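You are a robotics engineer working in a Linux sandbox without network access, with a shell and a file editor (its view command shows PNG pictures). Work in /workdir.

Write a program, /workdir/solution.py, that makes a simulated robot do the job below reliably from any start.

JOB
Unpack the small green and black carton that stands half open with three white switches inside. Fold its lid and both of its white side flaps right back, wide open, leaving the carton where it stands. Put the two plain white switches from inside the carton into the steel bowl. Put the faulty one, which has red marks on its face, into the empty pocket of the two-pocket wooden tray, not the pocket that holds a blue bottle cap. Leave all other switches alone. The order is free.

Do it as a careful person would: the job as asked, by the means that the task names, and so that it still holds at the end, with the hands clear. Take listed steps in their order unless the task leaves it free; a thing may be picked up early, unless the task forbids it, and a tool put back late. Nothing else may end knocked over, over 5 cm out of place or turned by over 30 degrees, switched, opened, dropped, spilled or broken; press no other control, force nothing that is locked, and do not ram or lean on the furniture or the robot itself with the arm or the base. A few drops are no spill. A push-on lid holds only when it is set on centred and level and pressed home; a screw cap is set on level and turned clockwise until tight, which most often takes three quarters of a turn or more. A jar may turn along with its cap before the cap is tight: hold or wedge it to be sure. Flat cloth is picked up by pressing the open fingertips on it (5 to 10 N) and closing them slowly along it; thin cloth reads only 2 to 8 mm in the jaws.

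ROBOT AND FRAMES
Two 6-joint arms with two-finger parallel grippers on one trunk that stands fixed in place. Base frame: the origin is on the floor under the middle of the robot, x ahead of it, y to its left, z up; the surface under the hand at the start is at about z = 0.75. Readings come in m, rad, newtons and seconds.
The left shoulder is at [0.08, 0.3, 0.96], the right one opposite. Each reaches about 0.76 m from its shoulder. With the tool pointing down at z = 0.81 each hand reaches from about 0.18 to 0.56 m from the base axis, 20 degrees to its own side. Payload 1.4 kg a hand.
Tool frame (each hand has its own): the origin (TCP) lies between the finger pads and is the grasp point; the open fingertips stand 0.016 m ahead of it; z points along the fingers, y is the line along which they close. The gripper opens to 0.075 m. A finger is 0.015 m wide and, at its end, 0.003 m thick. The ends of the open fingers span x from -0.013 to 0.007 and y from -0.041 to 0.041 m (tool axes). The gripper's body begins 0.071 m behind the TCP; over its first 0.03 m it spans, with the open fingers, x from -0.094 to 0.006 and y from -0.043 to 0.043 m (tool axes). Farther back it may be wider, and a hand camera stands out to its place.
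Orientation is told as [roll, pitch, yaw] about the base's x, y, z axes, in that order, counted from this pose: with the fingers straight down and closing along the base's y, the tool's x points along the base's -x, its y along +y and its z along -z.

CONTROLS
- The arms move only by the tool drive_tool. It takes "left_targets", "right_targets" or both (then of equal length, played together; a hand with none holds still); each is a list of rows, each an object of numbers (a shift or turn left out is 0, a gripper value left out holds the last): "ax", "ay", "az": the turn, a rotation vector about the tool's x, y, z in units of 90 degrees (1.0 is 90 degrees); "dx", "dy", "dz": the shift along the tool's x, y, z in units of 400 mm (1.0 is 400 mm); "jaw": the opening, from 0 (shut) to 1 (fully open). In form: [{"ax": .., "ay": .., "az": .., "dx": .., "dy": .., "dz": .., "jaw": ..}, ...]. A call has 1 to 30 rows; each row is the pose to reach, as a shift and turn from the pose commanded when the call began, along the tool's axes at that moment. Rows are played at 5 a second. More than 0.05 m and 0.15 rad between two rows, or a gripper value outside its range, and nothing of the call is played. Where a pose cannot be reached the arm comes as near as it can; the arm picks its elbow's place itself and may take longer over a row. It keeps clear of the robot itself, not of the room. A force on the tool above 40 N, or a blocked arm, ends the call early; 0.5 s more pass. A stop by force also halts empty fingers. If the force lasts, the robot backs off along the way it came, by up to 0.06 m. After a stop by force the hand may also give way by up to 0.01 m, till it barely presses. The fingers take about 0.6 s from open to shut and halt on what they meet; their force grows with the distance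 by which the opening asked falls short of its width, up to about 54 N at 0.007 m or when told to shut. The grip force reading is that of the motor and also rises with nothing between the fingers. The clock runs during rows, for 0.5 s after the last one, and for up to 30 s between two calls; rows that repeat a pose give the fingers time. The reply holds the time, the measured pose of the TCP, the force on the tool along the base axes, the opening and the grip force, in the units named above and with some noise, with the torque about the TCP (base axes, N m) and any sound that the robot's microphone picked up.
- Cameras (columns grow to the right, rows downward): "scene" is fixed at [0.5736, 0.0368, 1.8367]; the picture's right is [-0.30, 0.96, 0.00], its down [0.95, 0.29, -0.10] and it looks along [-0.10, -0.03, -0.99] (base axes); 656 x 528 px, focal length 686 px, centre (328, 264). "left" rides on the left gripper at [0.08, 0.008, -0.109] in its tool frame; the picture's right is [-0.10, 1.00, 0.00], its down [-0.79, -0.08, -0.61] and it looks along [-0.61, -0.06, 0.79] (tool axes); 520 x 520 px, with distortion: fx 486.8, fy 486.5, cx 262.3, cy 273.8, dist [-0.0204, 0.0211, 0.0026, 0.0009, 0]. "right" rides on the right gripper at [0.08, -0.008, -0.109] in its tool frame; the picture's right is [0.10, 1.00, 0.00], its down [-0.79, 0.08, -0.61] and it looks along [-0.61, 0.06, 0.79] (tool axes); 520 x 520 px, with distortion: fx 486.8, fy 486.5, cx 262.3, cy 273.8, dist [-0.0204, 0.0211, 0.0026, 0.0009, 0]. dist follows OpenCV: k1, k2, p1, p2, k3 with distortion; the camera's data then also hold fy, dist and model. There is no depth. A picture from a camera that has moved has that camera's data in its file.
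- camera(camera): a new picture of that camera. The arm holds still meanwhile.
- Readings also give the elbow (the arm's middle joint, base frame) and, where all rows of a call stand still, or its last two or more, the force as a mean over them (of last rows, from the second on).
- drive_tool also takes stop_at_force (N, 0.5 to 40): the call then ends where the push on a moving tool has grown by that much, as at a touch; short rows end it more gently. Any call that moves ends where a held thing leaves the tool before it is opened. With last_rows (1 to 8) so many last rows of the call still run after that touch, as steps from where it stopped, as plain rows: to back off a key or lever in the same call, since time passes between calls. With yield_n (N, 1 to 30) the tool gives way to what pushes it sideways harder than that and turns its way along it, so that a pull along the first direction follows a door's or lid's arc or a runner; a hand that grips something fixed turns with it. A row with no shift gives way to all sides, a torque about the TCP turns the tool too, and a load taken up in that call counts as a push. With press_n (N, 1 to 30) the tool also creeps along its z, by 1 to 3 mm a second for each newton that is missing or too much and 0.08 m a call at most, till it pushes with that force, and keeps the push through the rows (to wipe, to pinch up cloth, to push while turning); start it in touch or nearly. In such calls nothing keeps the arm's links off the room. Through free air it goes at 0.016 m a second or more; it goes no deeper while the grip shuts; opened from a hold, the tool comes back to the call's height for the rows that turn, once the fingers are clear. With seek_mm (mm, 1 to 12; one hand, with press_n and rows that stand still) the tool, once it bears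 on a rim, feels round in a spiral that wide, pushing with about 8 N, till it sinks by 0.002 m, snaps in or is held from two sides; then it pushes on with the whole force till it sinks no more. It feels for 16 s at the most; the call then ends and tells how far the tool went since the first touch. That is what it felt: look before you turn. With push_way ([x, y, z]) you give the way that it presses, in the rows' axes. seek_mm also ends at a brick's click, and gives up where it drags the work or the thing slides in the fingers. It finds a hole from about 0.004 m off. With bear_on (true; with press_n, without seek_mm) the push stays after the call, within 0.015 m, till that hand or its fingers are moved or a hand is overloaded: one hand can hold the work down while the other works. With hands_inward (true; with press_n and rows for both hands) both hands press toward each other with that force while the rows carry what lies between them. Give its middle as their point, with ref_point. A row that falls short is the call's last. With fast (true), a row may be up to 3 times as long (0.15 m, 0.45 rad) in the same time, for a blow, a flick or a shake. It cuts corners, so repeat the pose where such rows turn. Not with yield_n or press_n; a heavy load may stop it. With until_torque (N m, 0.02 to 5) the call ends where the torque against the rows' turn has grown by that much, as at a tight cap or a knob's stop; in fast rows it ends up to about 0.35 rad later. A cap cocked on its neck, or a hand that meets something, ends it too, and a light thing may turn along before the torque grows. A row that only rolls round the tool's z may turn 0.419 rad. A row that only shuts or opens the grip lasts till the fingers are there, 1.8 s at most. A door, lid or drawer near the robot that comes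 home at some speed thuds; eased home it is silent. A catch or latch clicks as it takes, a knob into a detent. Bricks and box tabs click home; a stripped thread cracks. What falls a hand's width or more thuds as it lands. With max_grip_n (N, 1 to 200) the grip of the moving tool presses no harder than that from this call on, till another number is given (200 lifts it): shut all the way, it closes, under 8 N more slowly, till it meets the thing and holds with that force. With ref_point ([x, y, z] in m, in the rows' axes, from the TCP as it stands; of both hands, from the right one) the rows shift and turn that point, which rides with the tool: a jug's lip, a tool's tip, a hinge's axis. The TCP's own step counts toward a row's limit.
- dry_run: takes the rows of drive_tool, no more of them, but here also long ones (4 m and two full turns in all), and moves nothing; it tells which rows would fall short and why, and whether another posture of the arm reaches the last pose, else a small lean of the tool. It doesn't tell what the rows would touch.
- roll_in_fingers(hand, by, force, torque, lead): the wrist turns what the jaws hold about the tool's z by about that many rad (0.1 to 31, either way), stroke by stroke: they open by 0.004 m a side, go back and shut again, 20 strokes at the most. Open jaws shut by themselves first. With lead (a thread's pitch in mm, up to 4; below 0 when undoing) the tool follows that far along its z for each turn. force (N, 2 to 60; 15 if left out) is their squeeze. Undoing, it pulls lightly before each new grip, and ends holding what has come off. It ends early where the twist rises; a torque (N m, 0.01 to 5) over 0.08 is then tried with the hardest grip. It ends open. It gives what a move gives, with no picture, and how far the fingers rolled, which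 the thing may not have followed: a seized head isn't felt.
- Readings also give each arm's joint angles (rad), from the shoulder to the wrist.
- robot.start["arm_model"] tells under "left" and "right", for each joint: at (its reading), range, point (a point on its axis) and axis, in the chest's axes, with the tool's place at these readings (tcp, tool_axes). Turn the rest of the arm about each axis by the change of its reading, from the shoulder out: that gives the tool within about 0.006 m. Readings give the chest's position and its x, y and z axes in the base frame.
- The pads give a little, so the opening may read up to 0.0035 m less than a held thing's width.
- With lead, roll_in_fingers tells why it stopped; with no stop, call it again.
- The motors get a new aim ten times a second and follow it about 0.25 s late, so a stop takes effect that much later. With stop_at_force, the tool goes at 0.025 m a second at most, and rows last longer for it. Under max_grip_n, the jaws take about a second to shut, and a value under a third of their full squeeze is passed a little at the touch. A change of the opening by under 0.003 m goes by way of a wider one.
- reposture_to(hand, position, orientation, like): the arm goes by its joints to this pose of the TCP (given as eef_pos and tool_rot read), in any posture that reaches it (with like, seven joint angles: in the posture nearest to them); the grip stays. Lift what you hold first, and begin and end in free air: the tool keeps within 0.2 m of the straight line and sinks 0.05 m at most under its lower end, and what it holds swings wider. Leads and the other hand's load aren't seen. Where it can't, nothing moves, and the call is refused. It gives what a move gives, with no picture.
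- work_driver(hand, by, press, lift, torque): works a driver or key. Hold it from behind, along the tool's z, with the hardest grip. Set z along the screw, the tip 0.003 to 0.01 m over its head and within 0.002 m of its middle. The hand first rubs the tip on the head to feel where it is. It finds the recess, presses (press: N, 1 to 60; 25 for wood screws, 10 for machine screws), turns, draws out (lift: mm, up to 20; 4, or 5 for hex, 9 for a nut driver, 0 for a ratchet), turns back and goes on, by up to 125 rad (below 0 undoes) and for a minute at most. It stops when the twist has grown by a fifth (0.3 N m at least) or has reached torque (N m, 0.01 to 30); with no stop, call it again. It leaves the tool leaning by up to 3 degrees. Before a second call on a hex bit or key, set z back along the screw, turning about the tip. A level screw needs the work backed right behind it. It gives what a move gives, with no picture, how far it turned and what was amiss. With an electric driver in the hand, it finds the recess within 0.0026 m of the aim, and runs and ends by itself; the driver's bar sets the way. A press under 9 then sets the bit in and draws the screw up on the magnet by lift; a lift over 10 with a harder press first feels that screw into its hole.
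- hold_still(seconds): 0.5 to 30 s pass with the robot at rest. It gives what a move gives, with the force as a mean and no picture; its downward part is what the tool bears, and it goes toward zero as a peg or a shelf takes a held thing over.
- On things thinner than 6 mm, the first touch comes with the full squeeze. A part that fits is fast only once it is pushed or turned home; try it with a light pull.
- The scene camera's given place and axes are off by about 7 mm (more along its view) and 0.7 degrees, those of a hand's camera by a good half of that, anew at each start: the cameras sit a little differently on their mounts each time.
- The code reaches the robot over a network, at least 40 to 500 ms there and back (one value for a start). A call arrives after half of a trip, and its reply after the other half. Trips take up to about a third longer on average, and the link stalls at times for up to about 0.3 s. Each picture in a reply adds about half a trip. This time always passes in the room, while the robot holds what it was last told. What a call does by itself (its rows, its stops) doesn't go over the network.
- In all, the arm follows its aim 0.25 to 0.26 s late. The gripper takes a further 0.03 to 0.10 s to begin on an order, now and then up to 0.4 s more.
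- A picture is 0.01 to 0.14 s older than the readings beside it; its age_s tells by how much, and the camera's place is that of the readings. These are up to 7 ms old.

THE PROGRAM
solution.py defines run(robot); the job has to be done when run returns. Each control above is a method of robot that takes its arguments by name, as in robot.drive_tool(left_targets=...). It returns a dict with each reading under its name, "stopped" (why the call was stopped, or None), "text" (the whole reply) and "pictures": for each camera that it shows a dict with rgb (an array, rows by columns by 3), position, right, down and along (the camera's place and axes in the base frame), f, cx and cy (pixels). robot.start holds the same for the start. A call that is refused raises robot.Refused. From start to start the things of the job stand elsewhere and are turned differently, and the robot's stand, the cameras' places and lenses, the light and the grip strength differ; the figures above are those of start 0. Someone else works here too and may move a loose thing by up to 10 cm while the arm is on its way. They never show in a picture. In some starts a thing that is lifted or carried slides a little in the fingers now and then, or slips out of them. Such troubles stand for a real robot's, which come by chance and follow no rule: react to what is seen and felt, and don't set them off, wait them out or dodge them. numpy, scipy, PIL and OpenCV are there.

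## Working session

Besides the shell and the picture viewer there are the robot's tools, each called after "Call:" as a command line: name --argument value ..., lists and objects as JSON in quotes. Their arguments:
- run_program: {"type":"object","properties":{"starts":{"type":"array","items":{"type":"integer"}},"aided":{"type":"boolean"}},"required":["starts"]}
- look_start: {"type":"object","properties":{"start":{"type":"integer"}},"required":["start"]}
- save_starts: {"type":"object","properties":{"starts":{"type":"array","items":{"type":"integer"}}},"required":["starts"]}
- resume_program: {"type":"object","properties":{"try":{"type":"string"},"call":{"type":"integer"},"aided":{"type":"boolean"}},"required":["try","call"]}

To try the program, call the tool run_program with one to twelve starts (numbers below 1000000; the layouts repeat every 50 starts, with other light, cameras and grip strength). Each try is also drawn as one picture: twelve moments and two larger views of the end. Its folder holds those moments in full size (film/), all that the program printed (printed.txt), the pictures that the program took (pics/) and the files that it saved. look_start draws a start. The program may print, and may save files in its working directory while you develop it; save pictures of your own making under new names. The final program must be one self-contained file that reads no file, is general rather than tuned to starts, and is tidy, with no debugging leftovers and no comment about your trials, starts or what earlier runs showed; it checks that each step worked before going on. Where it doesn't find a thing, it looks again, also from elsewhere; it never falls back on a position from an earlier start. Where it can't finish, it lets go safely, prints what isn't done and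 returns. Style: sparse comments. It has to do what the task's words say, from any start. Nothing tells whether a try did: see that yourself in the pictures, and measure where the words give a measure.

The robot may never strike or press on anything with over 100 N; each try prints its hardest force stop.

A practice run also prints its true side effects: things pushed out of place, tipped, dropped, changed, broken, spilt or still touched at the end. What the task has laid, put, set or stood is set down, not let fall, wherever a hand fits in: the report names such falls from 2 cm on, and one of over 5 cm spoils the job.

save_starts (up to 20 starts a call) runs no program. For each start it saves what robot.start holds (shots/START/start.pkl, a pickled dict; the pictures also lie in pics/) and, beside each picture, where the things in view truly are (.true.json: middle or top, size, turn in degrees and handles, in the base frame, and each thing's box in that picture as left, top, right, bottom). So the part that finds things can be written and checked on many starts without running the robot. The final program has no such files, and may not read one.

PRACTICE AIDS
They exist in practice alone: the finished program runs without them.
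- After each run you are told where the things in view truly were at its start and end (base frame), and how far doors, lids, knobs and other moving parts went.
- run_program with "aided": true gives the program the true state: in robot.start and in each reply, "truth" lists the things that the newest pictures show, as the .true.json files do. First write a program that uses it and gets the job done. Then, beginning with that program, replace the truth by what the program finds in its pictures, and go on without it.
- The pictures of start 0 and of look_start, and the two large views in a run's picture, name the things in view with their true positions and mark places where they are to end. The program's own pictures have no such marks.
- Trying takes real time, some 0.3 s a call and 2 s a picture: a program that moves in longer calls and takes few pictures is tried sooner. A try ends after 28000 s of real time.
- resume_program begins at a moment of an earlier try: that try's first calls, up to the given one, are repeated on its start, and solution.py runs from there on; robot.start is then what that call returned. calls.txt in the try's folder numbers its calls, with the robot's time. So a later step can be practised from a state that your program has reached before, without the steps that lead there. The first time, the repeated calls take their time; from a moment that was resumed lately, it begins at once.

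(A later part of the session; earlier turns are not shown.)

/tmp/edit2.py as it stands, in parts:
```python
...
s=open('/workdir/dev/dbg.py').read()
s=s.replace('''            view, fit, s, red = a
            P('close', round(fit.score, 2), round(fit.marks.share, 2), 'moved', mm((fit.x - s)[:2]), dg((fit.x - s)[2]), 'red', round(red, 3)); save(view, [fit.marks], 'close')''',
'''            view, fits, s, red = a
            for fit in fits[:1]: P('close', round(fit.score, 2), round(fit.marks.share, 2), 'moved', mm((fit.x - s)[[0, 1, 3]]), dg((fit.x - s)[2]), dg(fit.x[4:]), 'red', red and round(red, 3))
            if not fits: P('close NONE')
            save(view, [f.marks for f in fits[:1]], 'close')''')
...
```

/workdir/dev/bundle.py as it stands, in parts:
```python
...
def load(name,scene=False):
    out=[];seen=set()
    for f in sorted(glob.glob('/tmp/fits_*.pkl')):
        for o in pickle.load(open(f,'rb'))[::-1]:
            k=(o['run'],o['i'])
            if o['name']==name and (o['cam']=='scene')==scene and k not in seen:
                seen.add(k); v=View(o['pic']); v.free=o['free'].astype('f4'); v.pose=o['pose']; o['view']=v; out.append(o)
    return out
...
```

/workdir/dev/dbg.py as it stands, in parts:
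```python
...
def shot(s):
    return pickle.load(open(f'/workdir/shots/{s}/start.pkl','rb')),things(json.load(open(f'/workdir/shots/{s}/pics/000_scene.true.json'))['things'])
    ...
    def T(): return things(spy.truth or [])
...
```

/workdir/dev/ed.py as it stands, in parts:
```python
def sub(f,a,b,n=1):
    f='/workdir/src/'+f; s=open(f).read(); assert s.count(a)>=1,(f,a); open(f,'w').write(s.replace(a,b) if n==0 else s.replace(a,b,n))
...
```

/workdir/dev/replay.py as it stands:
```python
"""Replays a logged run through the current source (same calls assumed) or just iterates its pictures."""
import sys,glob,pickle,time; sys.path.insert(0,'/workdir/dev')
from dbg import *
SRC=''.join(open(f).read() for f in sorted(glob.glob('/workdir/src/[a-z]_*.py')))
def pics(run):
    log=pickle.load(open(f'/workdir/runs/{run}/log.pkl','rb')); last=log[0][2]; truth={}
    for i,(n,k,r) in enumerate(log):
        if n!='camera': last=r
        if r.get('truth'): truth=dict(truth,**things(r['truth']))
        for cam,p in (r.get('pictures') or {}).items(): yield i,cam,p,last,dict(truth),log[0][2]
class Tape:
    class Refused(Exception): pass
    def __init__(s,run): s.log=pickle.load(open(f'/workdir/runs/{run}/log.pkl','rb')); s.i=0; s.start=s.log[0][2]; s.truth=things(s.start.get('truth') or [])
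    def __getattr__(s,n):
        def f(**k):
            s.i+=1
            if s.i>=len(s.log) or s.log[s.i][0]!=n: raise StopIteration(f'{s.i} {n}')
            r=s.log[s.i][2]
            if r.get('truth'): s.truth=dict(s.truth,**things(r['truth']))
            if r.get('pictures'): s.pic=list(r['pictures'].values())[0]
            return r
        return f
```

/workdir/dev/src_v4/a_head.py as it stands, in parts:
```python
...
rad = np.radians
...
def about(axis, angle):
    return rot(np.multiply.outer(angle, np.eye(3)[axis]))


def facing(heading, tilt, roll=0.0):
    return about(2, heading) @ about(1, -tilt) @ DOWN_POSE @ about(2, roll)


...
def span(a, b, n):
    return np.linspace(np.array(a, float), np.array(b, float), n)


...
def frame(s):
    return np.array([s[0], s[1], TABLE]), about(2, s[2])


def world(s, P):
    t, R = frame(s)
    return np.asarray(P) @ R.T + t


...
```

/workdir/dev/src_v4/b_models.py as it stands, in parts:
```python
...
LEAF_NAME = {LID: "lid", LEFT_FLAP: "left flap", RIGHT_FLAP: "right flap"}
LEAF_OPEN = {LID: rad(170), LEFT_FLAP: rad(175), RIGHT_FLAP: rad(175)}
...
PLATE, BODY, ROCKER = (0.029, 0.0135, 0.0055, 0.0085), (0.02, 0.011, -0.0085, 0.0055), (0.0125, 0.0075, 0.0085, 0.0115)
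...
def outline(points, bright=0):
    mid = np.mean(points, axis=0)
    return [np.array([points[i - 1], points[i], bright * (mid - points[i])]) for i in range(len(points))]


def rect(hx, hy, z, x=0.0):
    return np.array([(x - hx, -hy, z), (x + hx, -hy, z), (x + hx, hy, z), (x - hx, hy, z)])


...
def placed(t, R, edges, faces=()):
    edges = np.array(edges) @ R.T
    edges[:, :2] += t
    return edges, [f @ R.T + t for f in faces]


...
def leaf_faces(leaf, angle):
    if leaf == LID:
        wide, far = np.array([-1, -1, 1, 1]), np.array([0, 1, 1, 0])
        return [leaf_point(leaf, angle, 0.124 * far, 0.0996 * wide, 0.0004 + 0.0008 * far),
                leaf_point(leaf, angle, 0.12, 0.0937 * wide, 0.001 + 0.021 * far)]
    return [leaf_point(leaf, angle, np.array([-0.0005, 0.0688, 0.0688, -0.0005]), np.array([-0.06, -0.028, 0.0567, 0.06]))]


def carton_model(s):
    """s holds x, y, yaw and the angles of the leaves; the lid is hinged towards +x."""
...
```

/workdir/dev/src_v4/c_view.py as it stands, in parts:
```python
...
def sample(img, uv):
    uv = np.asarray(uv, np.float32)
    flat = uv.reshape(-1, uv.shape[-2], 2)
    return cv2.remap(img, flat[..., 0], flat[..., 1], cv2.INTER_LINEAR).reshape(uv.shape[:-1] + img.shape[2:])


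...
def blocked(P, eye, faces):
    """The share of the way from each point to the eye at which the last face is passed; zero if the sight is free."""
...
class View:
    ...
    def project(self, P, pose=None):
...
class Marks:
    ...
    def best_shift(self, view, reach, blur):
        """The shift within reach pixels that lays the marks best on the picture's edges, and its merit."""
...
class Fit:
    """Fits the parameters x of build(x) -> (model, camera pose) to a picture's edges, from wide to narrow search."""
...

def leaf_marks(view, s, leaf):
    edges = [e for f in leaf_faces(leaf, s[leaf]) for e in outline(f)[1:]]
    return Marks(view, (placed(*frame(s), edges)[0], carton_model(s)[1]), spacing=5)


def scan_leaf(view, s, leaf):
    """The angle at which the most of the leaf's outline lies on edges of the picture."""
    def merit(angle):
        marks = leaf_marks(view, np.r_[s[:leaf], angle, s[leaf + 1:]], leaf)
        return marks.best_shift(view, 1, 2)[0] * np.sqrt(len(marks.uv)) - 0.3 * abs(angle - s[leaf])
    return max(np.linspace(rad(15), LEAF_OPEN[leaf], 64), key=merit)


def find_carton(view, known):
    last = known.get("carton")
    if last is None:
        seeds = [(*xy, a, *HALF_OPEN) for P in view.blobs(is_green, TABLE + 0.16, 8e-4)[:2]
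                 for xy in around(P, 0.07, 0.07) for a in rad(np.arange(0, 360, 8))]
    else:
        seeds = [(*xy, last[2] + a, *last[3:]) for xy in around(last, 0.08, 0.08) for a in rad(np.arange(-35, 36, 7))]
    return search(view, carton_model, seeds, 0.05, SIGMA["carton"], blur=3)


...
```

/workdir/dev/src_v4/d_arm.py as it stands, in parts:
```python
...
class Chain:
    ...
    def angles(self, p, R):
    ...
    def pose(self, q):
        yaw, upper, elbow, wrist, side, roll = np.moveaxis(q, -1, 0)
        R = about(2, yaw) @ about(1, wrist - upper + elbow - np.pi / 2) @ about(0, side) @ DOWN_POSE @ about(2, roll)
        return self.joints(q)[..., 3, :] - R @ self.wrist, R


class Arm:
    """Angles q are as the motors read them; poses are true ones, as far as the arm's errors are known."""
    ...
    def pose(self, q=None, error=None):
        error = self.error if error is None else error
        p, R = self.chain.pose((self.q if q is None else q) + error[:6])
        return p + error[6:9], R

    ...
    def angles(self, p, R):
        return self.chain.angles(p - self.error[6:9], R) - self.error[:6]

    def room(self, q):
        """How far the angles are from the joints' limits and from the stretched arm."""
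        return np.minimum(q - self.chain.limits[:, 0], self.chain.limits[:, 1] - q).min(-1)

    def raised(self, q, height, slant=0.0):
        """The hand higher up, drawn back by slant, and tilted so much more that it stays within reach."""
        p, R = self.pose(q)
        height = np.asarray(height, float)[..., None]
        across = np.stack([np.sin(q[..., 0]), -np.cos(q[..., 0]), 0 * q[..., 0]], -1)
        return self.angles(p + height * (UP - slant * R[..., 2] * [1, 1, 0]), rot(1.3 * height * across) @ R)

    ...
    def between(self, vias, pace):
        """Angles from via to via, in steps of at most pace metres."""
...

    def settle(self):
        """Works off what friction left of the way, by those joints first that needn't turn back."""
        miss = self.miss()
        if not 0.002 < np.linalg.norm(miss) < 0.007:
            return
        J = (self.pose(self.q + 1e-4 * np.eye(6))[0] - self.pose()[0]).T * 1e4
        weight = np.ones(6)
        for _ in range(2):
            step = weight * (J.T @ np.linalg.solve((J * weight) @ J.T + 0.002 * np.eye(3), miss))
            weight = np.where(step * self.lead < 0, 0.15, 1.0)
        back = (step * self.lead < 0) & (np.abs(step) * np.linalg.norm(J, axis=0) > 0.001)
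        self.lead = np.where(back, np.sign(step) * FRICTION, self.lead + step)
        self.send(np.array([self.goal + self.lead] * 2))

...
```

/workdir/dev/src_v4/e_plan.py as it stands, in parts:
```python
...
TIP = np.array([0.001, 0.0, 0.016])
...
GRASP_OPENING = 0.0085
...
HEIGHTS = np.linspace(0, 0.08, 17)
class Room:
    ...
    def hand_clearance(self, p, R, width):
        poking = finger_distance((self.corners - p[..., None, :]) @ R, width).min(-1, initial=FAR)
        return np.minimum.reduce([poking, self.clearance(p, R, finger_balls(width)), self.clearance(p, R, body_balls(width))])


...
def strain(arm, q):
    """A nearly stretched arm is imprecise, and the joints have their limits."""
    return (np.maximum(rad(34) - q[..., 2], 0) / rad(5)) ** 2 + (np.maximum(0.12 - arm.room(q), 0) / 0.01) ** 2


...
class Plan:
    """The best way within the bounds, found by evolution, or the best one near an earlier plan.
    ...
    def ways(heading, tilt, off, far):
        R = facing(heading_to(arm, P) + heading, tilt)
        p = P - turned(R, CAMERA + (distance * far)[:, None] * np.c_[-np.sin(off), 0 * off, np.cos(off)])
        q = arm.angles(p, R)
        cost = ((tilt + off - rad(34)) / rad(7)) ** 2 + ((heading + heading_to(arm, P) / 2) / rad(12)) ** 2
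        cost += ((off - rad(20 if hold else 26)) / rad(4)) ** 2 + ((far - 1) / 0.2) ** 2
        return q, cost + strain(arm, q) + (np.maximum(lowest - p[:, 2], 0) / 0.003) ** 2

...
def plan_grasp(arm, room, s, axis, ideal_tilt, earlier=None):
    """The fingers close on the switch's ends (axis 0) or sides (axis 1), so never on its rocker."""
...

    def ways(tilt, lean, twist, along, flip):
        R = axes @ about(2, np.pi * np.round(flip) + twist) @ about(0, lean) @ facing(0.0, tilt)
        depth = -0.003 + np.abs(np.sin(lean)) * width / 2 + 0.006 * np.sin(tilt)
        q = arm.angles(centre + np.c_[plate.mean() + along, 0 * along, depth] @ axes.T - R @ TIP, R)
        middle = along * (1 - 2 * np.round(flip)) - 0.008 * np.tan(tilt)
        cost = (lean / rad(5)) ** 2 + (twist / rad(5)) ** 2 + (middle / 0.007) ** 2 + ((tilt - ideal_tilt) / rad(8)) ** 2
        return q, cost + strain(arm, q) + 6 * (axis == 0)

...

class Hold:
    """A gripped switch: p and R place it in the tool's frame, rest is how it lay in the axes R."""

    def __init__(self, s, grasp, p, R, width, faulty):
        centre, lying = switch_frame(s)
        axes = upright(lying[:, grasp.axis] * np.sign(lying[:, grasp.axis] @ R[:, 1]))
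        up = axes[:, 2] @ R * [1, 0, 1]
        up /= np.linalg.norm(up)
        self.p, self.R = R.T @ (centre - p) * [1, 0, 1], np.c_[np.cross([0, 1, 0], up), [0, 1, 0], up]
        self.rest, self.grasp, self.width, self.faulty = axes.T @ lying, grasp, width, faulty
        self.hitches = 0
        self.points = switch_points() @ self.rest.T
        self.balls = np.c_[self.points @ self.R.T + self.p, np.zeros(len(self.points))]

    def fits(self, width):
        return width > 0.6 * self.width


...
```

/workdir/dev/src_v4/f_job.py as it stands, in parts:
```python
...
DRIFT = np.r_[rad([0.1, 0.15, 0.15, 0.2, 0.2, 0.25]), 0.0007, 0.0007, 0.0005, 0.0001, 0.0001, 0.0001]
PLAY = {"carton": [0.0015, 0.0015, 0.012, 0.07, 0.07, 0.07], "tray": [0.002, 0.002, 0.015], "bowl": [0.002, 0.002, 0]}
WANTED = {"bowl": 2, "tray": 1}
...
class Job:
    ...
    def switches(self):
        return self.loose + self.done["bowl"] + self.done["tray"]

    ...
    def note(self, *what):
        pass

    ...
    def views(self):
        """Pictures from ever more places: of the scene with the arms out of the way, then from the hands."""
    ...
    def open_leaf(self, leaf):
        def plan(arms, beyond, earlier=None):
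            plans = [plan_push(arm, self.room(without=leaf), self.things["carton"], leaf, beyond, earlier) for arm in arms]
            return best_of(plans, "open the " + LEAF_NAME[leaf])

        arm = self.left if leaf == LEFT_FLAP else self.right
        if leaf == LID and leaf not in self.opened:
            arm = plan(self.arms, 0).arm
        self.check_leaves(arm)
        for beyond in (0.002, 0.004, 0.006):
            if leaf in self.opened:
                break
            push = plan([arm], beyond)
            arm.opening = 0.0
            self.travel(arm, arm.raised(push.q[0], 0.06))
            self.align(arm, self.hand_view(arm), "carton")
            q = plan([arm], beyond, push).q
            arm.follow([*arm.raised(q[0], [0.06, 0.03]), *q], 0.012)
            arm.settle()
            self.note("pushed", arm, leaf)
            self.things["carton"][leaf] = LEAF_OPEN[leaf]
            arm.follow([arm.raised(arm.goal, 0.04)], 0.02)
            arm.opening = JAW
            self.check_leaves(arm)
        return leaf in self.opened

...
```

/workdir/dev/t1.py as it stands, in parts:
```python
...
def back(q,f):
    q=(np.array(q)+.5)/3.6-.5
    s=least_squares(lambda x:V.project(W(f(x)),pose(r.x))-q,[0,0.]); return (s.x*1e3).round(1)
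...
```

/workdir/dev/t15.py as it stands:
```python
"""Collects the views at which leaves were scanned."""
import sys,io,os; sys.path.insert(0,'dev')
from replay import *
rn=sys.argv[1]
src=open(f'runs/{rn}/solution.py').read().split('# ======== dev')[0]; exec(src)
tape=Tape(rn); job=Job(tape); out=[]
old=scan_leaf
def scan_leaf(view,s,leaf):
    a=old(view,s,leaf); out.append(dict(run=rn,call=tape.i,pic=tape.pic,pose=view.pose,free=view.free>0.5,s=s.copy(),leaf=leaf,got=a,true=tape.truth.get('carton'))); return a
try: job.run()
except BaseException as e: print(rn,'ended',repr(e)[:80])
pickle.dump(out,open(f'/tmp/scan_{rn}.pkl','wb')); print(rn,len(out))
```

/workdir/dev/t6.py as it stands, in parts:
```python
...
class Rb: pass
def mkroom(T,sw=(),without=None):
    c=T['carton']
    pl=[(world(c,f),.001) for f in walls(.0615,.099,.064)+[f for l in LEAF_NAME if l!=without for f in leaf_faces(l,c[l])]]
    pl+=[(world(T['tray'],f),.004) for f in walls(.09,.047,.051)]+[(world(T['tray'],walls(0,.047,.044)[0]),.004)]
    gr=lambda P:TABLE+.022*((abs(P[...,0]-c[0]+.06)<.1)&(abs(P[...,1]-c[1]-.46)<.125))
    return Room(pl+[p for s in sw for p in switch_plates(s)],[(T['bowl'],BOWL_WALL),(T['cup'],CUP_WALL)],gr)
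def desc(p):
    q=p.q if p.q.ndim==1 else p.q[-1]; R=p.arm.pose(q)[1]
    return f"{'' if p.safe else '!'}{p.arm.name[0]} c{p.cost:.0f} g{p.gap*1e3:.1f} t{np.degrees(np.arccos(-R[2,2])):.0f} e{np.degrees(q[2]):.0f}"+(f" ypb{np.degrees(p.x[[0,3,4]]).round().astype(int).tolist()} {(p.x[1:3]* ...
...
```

```bash
cd /workdir && python3 - <<'E'
import sys; sys.path.insert(0,'dev')
from ed import *
between('e_plan.py','    def ways(tilt, lean, twist, along, flip):','class Hold:','''    def ways(tilt, lean, twist, along, aside, flip):
        R = axes @ about(2, np.pi * np.round(flip) + twist) @ about(0, lean) @ facing(0.0, tilt)
        depth = -0.003 + np.abs(np.sin(lean)) * width / 2 + 0.006 * np.sin(tilt)
        q = arm.angles(centre + np.c_[plate.mean() + along, aside, depth] @ axes.T - R @ TIP, R)
        middle = along * (1 - 2 * np.round(flip)) - 0.008 * np.tan(tilt)
        cost = (lean / rad(5)) ** 2 + (twist / rad(5)) ** 2 + (middle / 0.007) ** 2 + ((tilt - ideal_tilt) / rad(8)) ** 2
        return q, cost + strain(arm, q) + (aside / 0.005) ** 2 + 10 * (axis == 0)

    def gaps(q, tilt, lean, twist, along, aside, flip):
        gap = room.hand_clearance(*arm.pose(arm.raised(q[:, None], HEIGHTS[::4])), width).min(1)
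        return gap, GRASP_OPENING - np.abs(aside) - 0.012 * np.abs(np.sin(twist))

    reach = 0.3 * np.ptp(plate) + 0.001
    bounds = [rad([0, 66]), rad([-15, 15]), rad([-14, 14]), (-reach, reach), (-0.007, 0.007), (0, 1)]
    plan = Plan(arm, bounds, ways, gaps, 0.008, 0.001, earlier)
    plan.axis, plan.width, plan.way = axis, width, arm.raised(plan.q, HEIGHTS)
    # So far above the plan the higher finger still catches the plate.
    plan.slack = np.clip(0.009 - abs(np.sin(plan.x[1])) * (width / 2 + PLATE[axis]), 0.003, 0.006)
    return plan


''')
sub('d_arm.py','''    def settle(self):
        """Works off what friction left of the way, by those joints first that needn't turn back."""
        miss = self.miss()
        if not 0.002 < np.linalg.norm(miss) < 0.007:''','''    def settle(self, most):
        """Works off what friction left of the way, by those joints first that needn't turn back."""
        miss = self.miss()
        if not 0.002 < np.linalg.norm(miss) < most:''')
sub('f_job.py','''            arm.settle()
            self.note("pushed"''','''            arm.settle(0.007)
            self.note("pushed"''')
sub('f_job.py','''        arm.settle()
        self.note("at switch", arm, grasp)
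        if arm.miss()[2] < -0.007:''','''        arm.settle(0.009)
        self.note("at switch", arm, grasp)
        if arm.miss()[2] < -grasp.slack:''')
E
cat > dev/t18.py <<'E'
"""Grasp plans for randomly moved switches."""
import sys,time,glob; sys.path.insert(0,'dev')
from t6 import *
rng=np.random.default_rng(int(sys.argv[1]))
def poly(s): return (rect(.029,.0135,0)@about(2,s[2]).T+[s[0],s[1],0])
for k in range(int(sys.argv[2])):
    n=rng.integers(50); d,T=shot(n); rb=Rb(); rb.start=d; L,Rr=Arm(rb,'left'),Arm(rb,'right'); c=T['carton']; c[3:]=[LEAF_OPEN[l] for l in LEAF_NAME]
    T.setdefault('cup',np.r_[c[:2]+[-.12,.23],0]); T.setdefault('tray',np.r_[c[:2]+[-.04,-.26],0]); T['tray'][2]=0
    ys=[[0,.05,-.05],[.05,-.05],[.05,-.05],[-.05]][rng.integers(4)]
    sw=[np.array([c[0],c[1]+y,0,.7605,0,0]) for y in ys]
    while True:
        a,r=rng.uniform(0,6.28),rng.uniform(.03,.1); s=sw[0]+[r*np.cos(a),r*np.sin(a),rad(rng.uniform(-10,10)),0,0,0]
        P=poly(s)-[c[0],c[1],0]; wall=min(.0605-abs(P[:,0]).max(),.098-abs(P[:,1]).max())
        E=np.concatenate([span(poly(s)[i-1],poly(s)[i],12) for i in range(4)])
        nb=min([np.maximum(abs(E[:,0]-o[0])-.029,abs(E[:,1]-o[1])-.0135).min() for o in sw[1:]]+[1])
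        if wall>.003 and nb>.003: break
    sw[0]=s; o=[f'{n} {len(sw)} rel {((s-c)[:2]*1e3).round()} wall {wall*1e3:.0f} nb {min(nb*1e3,99):.0f}']
    for i,w in enumerate(sw):
        ps=[plan_grasp(a,mkroom(T,[x for x in sw if x is not w]),w,ax,rad(32)) for a in (L,Rr) for ax in (0,1)]
        b=min(ps,key=lambda p:p.cost); o+=[f'ax{b.axis} '+desc(b)+f' as{b.x[4]*1e3:.0f} ln{np.degrees(b.x[1]):.0f}']
    print(*o,sep=' | ',flush=True)
E
OMP_NUM_THREADS=1 timeout 550 python3 dev/t18.py 0 40; tail -3 /tmp/t15.log
```

```text
42 2 rel [12. 22.] wall 18 nb 42 | ax1 l c0 g8.5 t32 e65 as-0 ln0 | ax1 l c1 g7.8 t30 e54 as0 ln-3
27 3 rel [27. 14.] wall 3 nb 7 | ax1 l c5 g6.7 t35 e46 as0 ln3 | ax1 l c7 g6.5 t30 e67 as-1 ln3 | ax1 l c1 g7.8 t30 e39 as1 ln-3
28 2 rel [21. 79.] wall 3 nb 99 | ax1 !l c34 g-0.0 t36 e40 as0 ln-5 | ax1 r c1 g7.7 t31 e33 as1 ln-4
18 1 rel [ 9. 11.] wall 21 nb 99 | ax1 l c0 g8.5 t32 e52 as-0 ln0
42 2 rel [28. 77.] wall 3 nb 99 | ax1 l c32 g2.2 t27 e42 as-6 ln15 | ax1 l c1 g7.8 t30 e54 as0 ln-3
45 2 rel [24. 19.] wall 8 nb 42 | ax1 r c0 g8.2 t34 e34 as-0 ln0 | ax1 r c1 g7.7 t30 e54 as0 ln-3
41 2 rel [ 15. -11.] wall 15 nb 10 | ax1 l c12 g4.4 t40 e34 as4 ln-7 | ax1 r c27 g1.9 t41 e31 as-5 ln-6
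2 2 rel [16. 15.] wall 14 nb 34 | ax1 r c0 g8.3 t32 e41 as-0 ln-0 | ax1 r c1 g7.7 t30 e56 as0 ln-3
31 2 rel [22. 17.] wall 8 nb 38 | ax1 r c1 g8.3 t40 e33 as0 ln1 | ax1 r c1 g7.7 t30 e35 as1 ln-3
44 2 rel [ 4. 19.] wall 27 nb 42 | ax1 r c0 g8.5 t32 e59 as-0 ln0 | ax1 r c1 g7.6 t30 e68 as0 ln-3
0 3 rel [-25. -18.] wall 6 nb 4 | ax1 r c15 g3.7 t29 e37 as-0 ln-14 | ax1 r c1 g7.8 t30 e38 as-0 ln3 | ax1 r c8 g5.9 t24 e50 as0 ln1
33 2 rel [ 5. -4.] wall 25 nb 15 | ax1 l c1 g7.4 t31 e42 as1 ln-3 | ax1 r c4 g5.3 t30 e62 as-2 ln-3
37 2 rel [-25.  71.] wall 6 nb 92 | ax1 r c17 g5.1 t29 e34 as-2 ln15 | ax1 r c1 g7.7 t30 e47 as1 ln-3
14 3 rel [-26.  19.] wall 4 nb 4 | ax1 r c19 g3.7 t26 e68 as1 ln14 | ax1 r c9 g5.9 t26 e35 as0 ln-1 | ax1 r c1 g7.6 t30 e69 as0 ln-3
41 1 rel [ 0. -6.] wall 31 nb 99 | ax1 l c0 g8.3 t37 e33 as0 ln-1
21 2 rel [ 1. -7.] wall 29 nb 12 | ax1 r c5 g5.6 t32 e50 as3 ln-3 | ax1 r c10 g4.1 t26 e51 as-3 ln-3
12 1 rel [ 10. -21.] wall 20 nb 99 | ax1 l c0 g8.5 t32 e52 as-0 ln0
8 1 rel [ 2. -3.] wall 29 nb 99 | ax1 r c1 g8.0 t40 e33 as-0 ln1
2 1 rel [-15. -19.] wall 14 nb 99 | ax1 r c0 g7.9 t29 e51 as0 ln-1
16 1 rel [-1.  8.] wall 30 nb 99 | ax1 l c0 g8.5 t32 e59 as-0 ln0
0 3 rel [-28.  11.] wall 3 nb 12 | ax1 l c11 g4.0 t25 e59 as-4 ln4 | ax1 l c5 g6.8 t29 e64 as-0 ln2 | ax1 l c1 g7.7 t30 e51 as1 ln-3
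40 2 rel [24. 10.] wall 7 nb 32 | ax1 r c0 g8.4 t32 e37 as-0 ln-0 | ax1 r c1 g7.7 t30 e56 as0 ln-3
38 3 rel [ 26. -16.] wall 4 nb 7 | ax1 l c7 g6.2 t32 e54 as0 ln-5 | ax1 l c1 g7.6 t30 e73 as-0 ln3 | ax1 l c9 g6.3 t29 e61 as1 ln-3
41 2 rel [-10.   8.] wall 20 nb 28 | ax1 l c0 g8.2 t33 e35 as0 ln-0 | ax1 l c3 g7.7 t40 e33 as0 ln-6
30 1 rel [ -0. -16.] wall 30 nb 99 | ax1 r c0 g8.5 t32 e74 as-0 ln0
20 3 rel [-24. -17.] wall 6 nb 5 | ax1 l c18 g3.6 t26 e43 as-1 ln-14 | ax1 l c1 g7.8 t30 e42 as-0 ln3 | ax1 r c10 g5.4 t23 e36 as0 ln2
31 2 rel [ 12. -12.] wall 19 nb 10 | ax1 l c16 g3.6 t39 e32 as4 ln-6 | ax1 r c18 g2.0 t26 e33 as-3 ln-2
0 2 rel [ 3. -5.] wall 27 nb 16 | ax1 l c2 g6.6 t32 e63 as2 ln-3 | ax1 l c5 g5.1 t30 e48 as-2 ln-4
10 1 rel [ 9. 27.] wall 22 nb 99 | ax1 r c0 g8.3 t32 e55 as-0 ln0
17 2 rel [1. 9.] wall 29 nb 28 | ax1 l c0 g8.5 t32 e66 as-0 ln0 | ax1 l c1 g7.6 t30 e54 as0 ln-3
24 3 rel [-26.  17.] wall 5 nb 3 | ax1 r c15 g4.0 t30 e55 as2 ln14 | ax1 l c7 g6.2 t28 e56 as0 ln1 | ax1 l c1 g7.7 t30 e45 as0 ln-3
7 2 rel [-11. -16.] wall 19 nb 6 | ax1 r c27 g2.0 t33 e48 as6 ln-6 | ax0 r c25 g2.4 t26 e30 as0 ln-4
7 3 rel [-25.  16.] wall 5 nb 3 | ax1 r c15 g4.0 t31 e61 as2 ln14 | ax1 l c7 g6.1 t30 e35 as-0 ln-0 | ax1 r c1 g7.7 t30 e53 as0 ln-3
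22 2 rel [-8. 20.] wall 22 nb 40 | ax1 r c0 g8.4 t32 e48 as0 ln0 | ax1 r c1 g7.7 t30 e53 as0 ln-3
42 3 rel [-24.  18.] wall 7 nb 4 | ax1 l c15 g4.1 t29 e52 as0 ln14 | ax1 l c9 g5.6 t23 e59 as-0 ln-1 | ax1 l c1 g7.8 t30 e54 as0 ln-3
1 1 rel [-10.  -5.] wall 21 nb 99 | ax1 r c0 g8.4 t32 e73 as0 ln-0
0 3 rel [-22.  81.] wall 4 nb 4 | ax0 r c35 g2.1 t34 e33 as-6 ln1 | ax1 r c12 g5.3 t32 e44 as0 ln10 | ax1 l c1 g7.7 t30 e51 as1 ln-3
14 3 rel [ 15. -81.] wall 4 nb 3 | ax0 r c29 g2.1 t26 e41 as-0 ln10 | ax1 r c1 g7.7 t30 e53 as-0 ln3 | ax1 r c18 g4.7 t35 e69 as-0 ln-14
17 1 rel [ 2. 26.] wall 27 nb 99 | ax1 l c0 g8.5 t32 e69 as-0 ln0
29 1 rel [16.  5.] wall 13 nb 99 | ax1 r c0 g8.4 t35 e34 as-0 ln0
018_start108 18
Done.
018_start209 18
```

```bash
cd /workdir && sleep 420; grep -v -E "Looking|Done" /tmp/t15.log | wc -l; pgrep -f t15.py | wc -l
```

```text
29
3
```

```bash
cd /workdir && cat > dev/t19.py <<'E'
"""Margins of the leaf scan on the collected views."""
import sys,glob; sys.path.insert(0,'dev')
from replay import *
exec(SRC)
np.set_printoptions(suppress=True,linewidth=220)
def plain(view,s,leaf):
    face=leaf_faces(leaf,s[leaf])[0]
    P=world(s,span(span(face[0],face[1],10)[1:-1],span(face[3],face[2],10)[1:-1],10)[1:-1].reshape(-1,3))
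    uv=view.project(P); ok=(blocked(P,view.pose[0],carton_model(s)[1])==0)&(sample(view.free,uv)>.99)
    if ok.sum()<8: return np.nan
    t=sample(view.tone,uv)[ok]
    return (np.abs(t-np.median(t))<0.25).mean()
def cands(view,s,leaf):
    def build(x):
        t=np.r_[s[:leaf],x,s[leaf+1:]]
        edges=[e for f in leaf_faces(leaf,t[leaf]) for e in outline(f)[1:]]
        return (placed(*frame(t),edges)[0],carton_model(t)[1]),view.pose
    out=[]
    for a in np.arange(LEAF_OPEN[leaf],rad(15),-rad(6)):
        f=Fit(view,build,[a],[0.04],[6,3,2.5],spacing=5)
        t=np.r_[s[:leaf],f.x,s[leaf+1:]]
        old=leaf_marks(view,t,leaf); 
        out.append((np.degrees(f.x[0]),f.score,len(f.marks.uv),f.marks.share,plain(view,t,leaf),old.best_shift(view,1,2)[0]*np.sqrt(len(old.uv))))
    return np.array(out)
R=[]
for f in sorted(glob.glob('/tmp/scan_*.pkl'))[int(sys.argv[1])::2]:
    for d in pickle.load(open(f,'rb')):
        v=View(d['pic']); v.pose=d['pose']; v.free=d['free'].astype('f4')
        R.append((d['run'],d['call'],d['leaf'],np.degrees(d['s'][d['leaf']]),np.degrees(d['got']),cands(v,d['s'],d['leaf'])))
pickle.dump(R,open(f'/tmp/cands{sys.argv[1]}.pkl','wb'))
E
sleep 60; pgrep -f t15.py | wc -l; export OMP_NUM_THREADS=1; (python3 dev/t19.py 0 & python3 dev/t19.py 1; wait); python3 - <<'E'
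import pickle,numpy as np
np.set_printoptions(suppress=True,linewidth=220,precision=2)
R=pickle.load(open('/tmp/cands0.pkl','rb'))+pickle.load(open('/tmp/cands1.pkl','rb'))
print(len(R))
rows=[]
for run,call,leaf,s,got,C in R:
    true=s if not(run=='020_start230' and call>160 and leaf==3) else 169
    if abs(got-s)>6: print('jump',run,call,leaf,round(s),round(got))
    near=abs(C[:,0]-true)<4; far=abs(C[:,0]-true)>9
    if not near.any(): print('none near',run,call); continue
    t=C[near][C[near][:,1].argmax()]; w=C[far][(C[far][:,1]*np.sqrt(C[far][:,2])).argmax()]; wo=C[far][C[far][:,5].argmax()]
    rows.append((t[5]/wo[5],run,call,leaf,t,w,wo))
for r in sorted(rows,key=lambda r:r[0])[:25]: print(round(r[0],2),*r[1:])
print('lowest true scores')
for r in sorted(rows,key=lambda r:r[4][1])[:12]: print(round(r[0],2),*r[1:6])
print('lowest true plain')
for r in sorted(rows,key=lambda r:np.nan_to_num(r[4][4],nan=2))[:8]: print(round(r[0],2),*r[1:6])
print('highest false scores')
for r in sorted(rows,key=lambda r:-r[5][1]*np.sqrt(r[5][2])/(r[4][1]*np.sqrt(r[4][2])))[:12]: print(round(r[0],2),*r[1:6])
E
```

```text
2
458
jump 018_start108 25 3 98 86
jump 015_start108 27 3 92 86
jump 015_start57 23 3 98 86
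jump 016_start202 23 3 98 86
jump 016_start205 23 3 98 86
jump 016_start211 23 3 99 86
jump 016_start213 23 3 93 86
jump 020_start230 163 3 169 126
jump 020_start230 173 3 123 170
0.55 015_start57 23 3 [ 97.8    0.63 103.     0.53   0.88   3.04] [85.97  1.   93.    0.48  1.    5.51] [85.97  1.   93.    0.48  1.    5.51]
0.57 016_start205 23 3 [ 97.72   0.58 103.     0.52   0.91   3.12] [85.98  0.98 96.    0.49  1.    5.5 ] [85.98  0.98 96.    0.49  1.    5.5 ]
0.65 018_start108 25 3 [ 98.56   0.57 126.     0.74   0.88   3.88] [ 86.12   0.93 121.     0.68   1.     6.02] [ 86.12   0.93 121.     0.68   1.     6.02]
0.68 016_start213 23 3 [93.28  0.53 86.    0.44  1.    2.12] [159.32   0.72  61.     0.4    0.87   3.14] [159.32   0.72  61.     0.4    0.87   3.14]
0.76 016_start202 23 3 [ 98.07   0.74 101.     0.52   0.88   4.06] [86.3   0.99 92.    0.47  1.    5.37] [86.3   0.99 92.    0.47  1.    5.37]
0.89 015_start108 27 3 [ 94.1    0.54 122.     0.7    0.88   3.36] [ 82.26   0.62 117.     0.65   1.     3.75] [140.94   0.68  87.     0.6    1.     3.78]
0.97 016_start205 7 4 [63.95  0.93 59.    1.    0.92  3.57] [91.15  0.74 57.    1.    0.66  3.69] [91.15  0.74 57.    1.    0.66  3.69]
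0.98 016_start211 23 3 [ 97.53   0.72 100.     0.51   0.75   5.51] [86.03  0.98 93.    0.48  1.    5.64] [86.03  0.98 93.    0.48  1.    5.64]
0.99 020_start230 163 3 [168.62   0.96  68.     0.44   0.75   4.43] [122.73   0.64 106.     0.53   0.64   4.46] [122.73   0.64 106.     0.53   0.64   4.46]
0.99 020_start225 123 3 [169.23   1.    60.     0.43   0.76   4.35] [86.02  0.63 96.    0.5   0.76  4.38] [86.02  0.63 96.    0.5   0.76  4.38]
1.01 020_start225 119 3 [169.23   0.97  60.     0.43   0.76   4.31] [85.47  0.66 95.    0.49  0.75  4.28] [85.47  0.66 95.    0.49  0.75  4.28]
1.06 016_start205 17 3 [ 85.85   1.   104.     0.56   0.96   6.03] [ 97.32   0.69 108.     0.58   0.73   5.67] [ 97.32   0.69 108.     0.58   0.73   5.67]
1.07 015_start121 17 3 [ 85.86   0.97 126.     0.67   0.96   6.04] [ 97.15   0.74 132.     0.69   0.74   5.62] [ 97.15   0.74 132.     0.69   0.74   5.62]
1.08 016_start213 17 3 [ 85.85   0.97 101.     0.54   0.96   5.6 ] [ 97.14   0.76 106.     0.56   0.85   5.19] [ 97.14   0.76 106.     0.56   0.85   5.19]
1.08 018_start209 110 4 [174.96   0.87  50.     0.62   1.     3.49] [91.8   0.76 41.    0.61  0.85  3.23] [91.8   0.76 41.    0.61  0.85  3.23]
1.08 015_start121 7 4 [63.94  0.9  67.    1.    0.89  3.9 ] [89.42  0.82 64.    1.    0.77  3.59] [89.33  0.79 64.    1.    0.75  3.6 ]
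1.09 020_start230 167 3 [168.83   0.95  82.     0.53   0.75   4.88] [120.23   0.77 106.     0.53   0.64   4.18] [122.     0.71 108.     0.54   0.64   4.47]
1.1 020_start230 27 3 [85.88  0.99 79.    0.4   1.    4.98] [160.25   0.75  65.     0.4    0.87   3.56] [124.06   0.56 109.     0.55   0.84   4.54]
1.1 020_start230 34 3 [170.19   0.91  87.     0.56   0.81   5.06] [120.47   0.75 107.     0.53   0.63   4.39] [121.89   0.74 107.     0.53   0.63   4.62]
1.11 015_start139 7 4 [63.91  0.95 60.    1.    0.92  3.8 ] [90.87  0.81 58.    1.    0.66  3.43] [90.87  0.81 58.    1.    0.66  3.43]
1.11 020_start225 7 4 [64.23  0.95 63.    1.    0.92  3.82] [90.62  0.88 60.    1.    0.73  3.44] [90.62  0.88 60.    1.    0.73  3.44]
1.12 020_start226 116 3 [168.69   0.98  59.     0.44   0.76   4.35] [73.97  0.63 89.    0.48  0.89  3.53] [84.8   0.6  96.    0.5   0.74  3.88]
1.12 019_start220 147 3 [169.48   0.83  75.     0.54   0.77   4.53] [ 85.16   0.5  108.     0.56   0.75   2.67] [ 73.53   0.49 103.     0.55   0.88   4.04]
1.12 020_start227 129 5 [175.25   1.    64.     0.77   1.     4.77] [92.81  0.58 65.    0.93  0.86  4.25] [92.81  0.58 65.    0.93  0.86  4.25]
1.13 020_start225 17 3 [85.79  0.98 98.    0.54  0.96  5.51] [ 97.25   0.74 102.     0.57   0.73   4.88] [ 97.25   0.74 102.     0.57   0.73   4.88]
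lowest true scores
0.68 016_start213 23 3 [93.28  0.53 86.    0.44  1.    2.12] [159.32   0.72  61.     0.4    0.87   3.14]
0.89 015_start108 27 3 [ 94.1    0.54 122.     0.7    0.88   3.36] [ 82.26   0.62 117.     0.65   1.     3.75]
0.65 018_start108 25 3 [ 98.56   0.57 126.     0.74   0.88   3.88] [ 86.12   0.93 121.     0.68   1.     6.02]
0.57 016_start205 23 3 [ 97.72   0.58 103.     0.52   0.91   3.12] [85.98  0.98 96.    0.49  1.    5.5 ]
0.55 015_start57 23 3 [ 97.8    0.63 103.     0.53   0.88   3.04] [85.97  1.   93.    0.48  1.    5.51]
0.98 016_start211 23 3 [ 97.53   0.72 100.     0.51   0.75   5.51] [86.03  0.98 93.    0.48  1.    5.64]
0.76 016_start202 23 3 [ 98.07   0.74 101.     0.52   0.88   4.06] [86.3   0.99 92.    0.47  1.    5.37]
1.17 019_start219 7 4 [62.72  0.75 60.    0.95  0.95  3.4 ] [91.9   0.53 32.    0.53  0.88  2.91]
1.67 016_start207 13 3 [ 85.7    0.77 129.     0.66   1.     6.01] [ 97.43   0.68 121.     0.62   0.98   3.6 ]
1.21 015_start121 34 3 [170.18   0.79  73.     0.48   0.87   4.46] [92.49  0.82 96.    0.48  0.86  3.69]
1.38 016_start211 13 4 [175.41   0.82  76.     0.89   1.     4.  ] [87.41  0.84 46.    0.64  0.89  2.89]
1.34 016_start211 27 4 [175.41   0.82  72.     0.85   1.     3.98] [87.46  0.82 45.    0.62  0.87  2.96]
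lowest true plain
1.21 016_start202 38 3 [169.16   0.98  82.     0.57   0.75   5.18] [145.2    0.77  87.     0.52   0.59   4.27]
1.72 016_start205 23 5 [173.44   0.99  80.     1.     0.75   5.22] [91.03  0.68 46.    0.68  0.89  3.04]
1.73 016_start205 27 5 [173.32   1.    80.     1.     0.75   5.21] [89.57  0.74 42.    0.6   0.86  3.01]
0.98 016_start211 23 3 [ 97.53   0.72 100.     0.51   0.75   5.51] [86.03  0.98 93.    0.48  1.    5.64]
1.32 016_start211 34 3 [168.88   0.93  68.     0.44   0.75   4.52] [80.62  0.64 80.    0.41  0.9   3.42]
0.99 020_start230 163 3 [168.62   0.96  68.     0.44   0.75   4.43] [122.73   0.64 106.     0.53   0.64   4.46]
1.09 020_start230 167 3 [168.83   0.95  82.     0.53   0.75   4.88] [120.23   0.77 106.     0.53   0.64   4.18]
1.26 016_start204 38 3 [169.16   0.99  87.     0.6    0.76   5.3 ] [ 78.63   0.65 112.     0.59   0.93   4.19]
highest false scores
0.57 016_start205 23 3 [ 97.72   0.58 103.     0.52   0.91   3.12] [85.98  0.98 96.    0.49  1.    5.5 ]
0.65 018_start108 25 3 [ 98.56   0.57 126.     0.74   0.88   3.88] [ 86.12   0.93 121.     0.68   1.     6.02]
0.55 015_start57 23 3 [ 97.8    0.63 103.     0.53   0.88   3.04] [85.97  1.   93.    0.48  1.    5.51]
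0.98 016_start211 23 3 [ 97.53   0.72 100.     0.51   0.75   5.51] [86.03  0.98 93.    0.48  1.    5.64]
0.76 016_start202 23 3 [ 98.07   0.74 101.     0.52   0.88   4.06] [86.3   0.99 92.    0.47  1.    5.37]
1.21 015_start121 34 3 [170.18   0.79  73.     0.48   0.87   4.46] [92.49  0.82 96.    0.48  0.86  3.69]
0.68 016_start213 23 3 [93.28  0.53 86.    0.44  1.    2.12] [159.32   0.72  61.     0.4    0.87   3.14]
0.89 015_start108 27 3 [ 94.1    0.54 122.     0.7    0.88   3.36] [ 82.26   0.62 117.     0.65   1.     3.75]
1.17 016_start204 18 5 [64.11  0.96 64.    0.97  0.88  3.86] [90.43  0.93 60.    0.97  0.72  3.29]
1.09 020_start230 167 3 [168.83   0.95  82.     0.53   0.75   4.88] [120.23   0.77 106.     0.53   0.64   4.18]
1.39 020_start224 36 3 [169.02   0.96  56.     0.39   0.87   3.77] [ 44.33   0.58 129.     0.78   0.88   2.72]
1.1 020_start230 34 3 [170.19   0.91  87.     0.56   0.81   5.06] [120.47   0.75 107.     0.53   0.63   4.39]
```

```bash
cd /workdir && python3 - <<'E'
import pickle,numpy as np
np.set_printoptions(suppress=True,linewidth=220,precision=2)
R=pickle.load(open('/tmp/cands0.pkl','rb'))+pickle.load(open('/tmp/cands1.pkl','rb'))
for k,pw in ((10,0),(20,0),(30,0),(20,.5),(20,1)):
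  m=[];m2=[]
  for run,call,leaf,s,got,C in R:
    true=got if not(run=='020_start230' and call>160 and leaf==3) else 169
    M=C[:,1]*C[:,2]/(C[:,2]+k)*np.nan_to_num(C[:,4],nan=.7)**pw
    near=abs(C[:,0]-true)<4; far=abs(C[:,0]-true)>7
    m.append((M[near].max()-M[far].max(),run,call,leaf,round(true),round(C[far][M[far].argmax(),0])))
    if true<120:
        op=C[:,0]>(170 if leaf>3 else 165)
        if op.any(): m2.append(M[near].max()-M[op].max())
  m.sort(); print(k,pw,np.percentile([x[0] for x in m],[0,1,5,20,50]),'vs false open',np.percentile(m2,[0,1,5,20,50])); print('   ',[(round(float(x[0]),2),*x[1:]) for x in m[:5]])
E
```

```text
10 0 [-0.04  0.04  0.12  0.2   0.28] vs false open [0.13 0.18 0.24 0.29 0.6 ]
    [(-0.04, '015_start121', 34, 3, 168, 92), (0.01, '015_start57', 17, 5, 63, 90), (0.03, '016_start204', 18, 5, 63, 90), (0.03, '020_start226', 17, 5, 63, 90), (0.03, '016_start211', 13, 4, 175, 87)]
20 0 [-0.05  0.06  0.12  0.19  0.26] vs false open [0.15 0.18 0.24 0.29 0.56]
    [(-0.05, '015_start121', 34, 3, 168, 92), (0.03, '016_start204', 18, 5, 63, 90), (0.05, '020_start224', 9, 4, 63, 89), (0.05, '015_start57', 17, 5, 63, 90), (0.05, '020_start226', 17, 5, 63, 90)]
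30 0 [-0.06  0.06  0.11  0.18  0.25] vs false open [0.16 0.19 0.24 0.28 0.53]
    [(-0.06, '015_start121', 34, 3, 168, 92), (0.03, '016_start204', 18, 5, 63, 90), (0.05, '020_start224', 9, 4, 63, 89), (0.06, '020_start225', 7, 4, 63, 91), (0.06, '020_start226', 17, 5, 63, 90)]
20 0.5 [-0.05  0.08  0.13  0.21  0.28] vs false open [0.15 0.18 0.24 0.28 0.56]
    [(-0.05, '015_start121', 34, 3, 168, 92), (0.07, '015_start121', 23, 5, 172, 91), (0.08, '020_start224', 9, 4, 63, 89), (0.08, '020_start225', 34, 3, 170, 80), (0.08, '015_start57', 17, 5, 63, 90)]
20 1 [-0.04  0.06  0.11  0.21  0.29] vs false open [0.15 0.18 0.24 0.28 0.55]
    [(-0.04, '015_start121', 34, 3, 168, 92), (0.01, '015_start121', 23, 5, 172, 91), (0.04, '020_start225', 34, 3, 170, 80), (0.05, '020_start224', 25, 5, 175, 92), (0.06, '016_start210', 37, 3, 170, 80)]
```

```bash
cd /workdir && python3 - <<'E'
import sys; sys.path.insert(0,'dev')
from ed import *
between('c_view.py','def leaf_marks(','def find_carton(','''def scan_leaf(view, s, leaf):
    """The angle at which the leaf's outline fits the picture best; in doubt, the one that it had."""
    def build(x):
        t = np.r_[s[:leaf], x, s[leaf + 1:]]
        edges = [e for f in leaf_faces(leaf, t[leaf]) for e in outline(f)[1:]]
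        return (placed(*frame(t), edges)[0], carton_model(t)[1]), view.pose

    def merit(fit):
        return fit.marks.hit.sum() / (len(fit.marks.hit) + 20) + 0.1 * (abs(fit.x[0] - s[leaf]) < rad(5))

    angles = np.arange(LEAF_OPEN[leaf], rad(15), -rad(6))
    return max((Fit(view, build, [a], [0.04], [6, 3, 2.5], spacing=5) for a in angles), key=merit).x[0]


''')
sub('f_job.py','0.012, 0.07, 0.07, 0.07]','0.012, 0.03, 0.03, 0.03]')
E
dev/final.sh
```

```text
1474 solution.py
```

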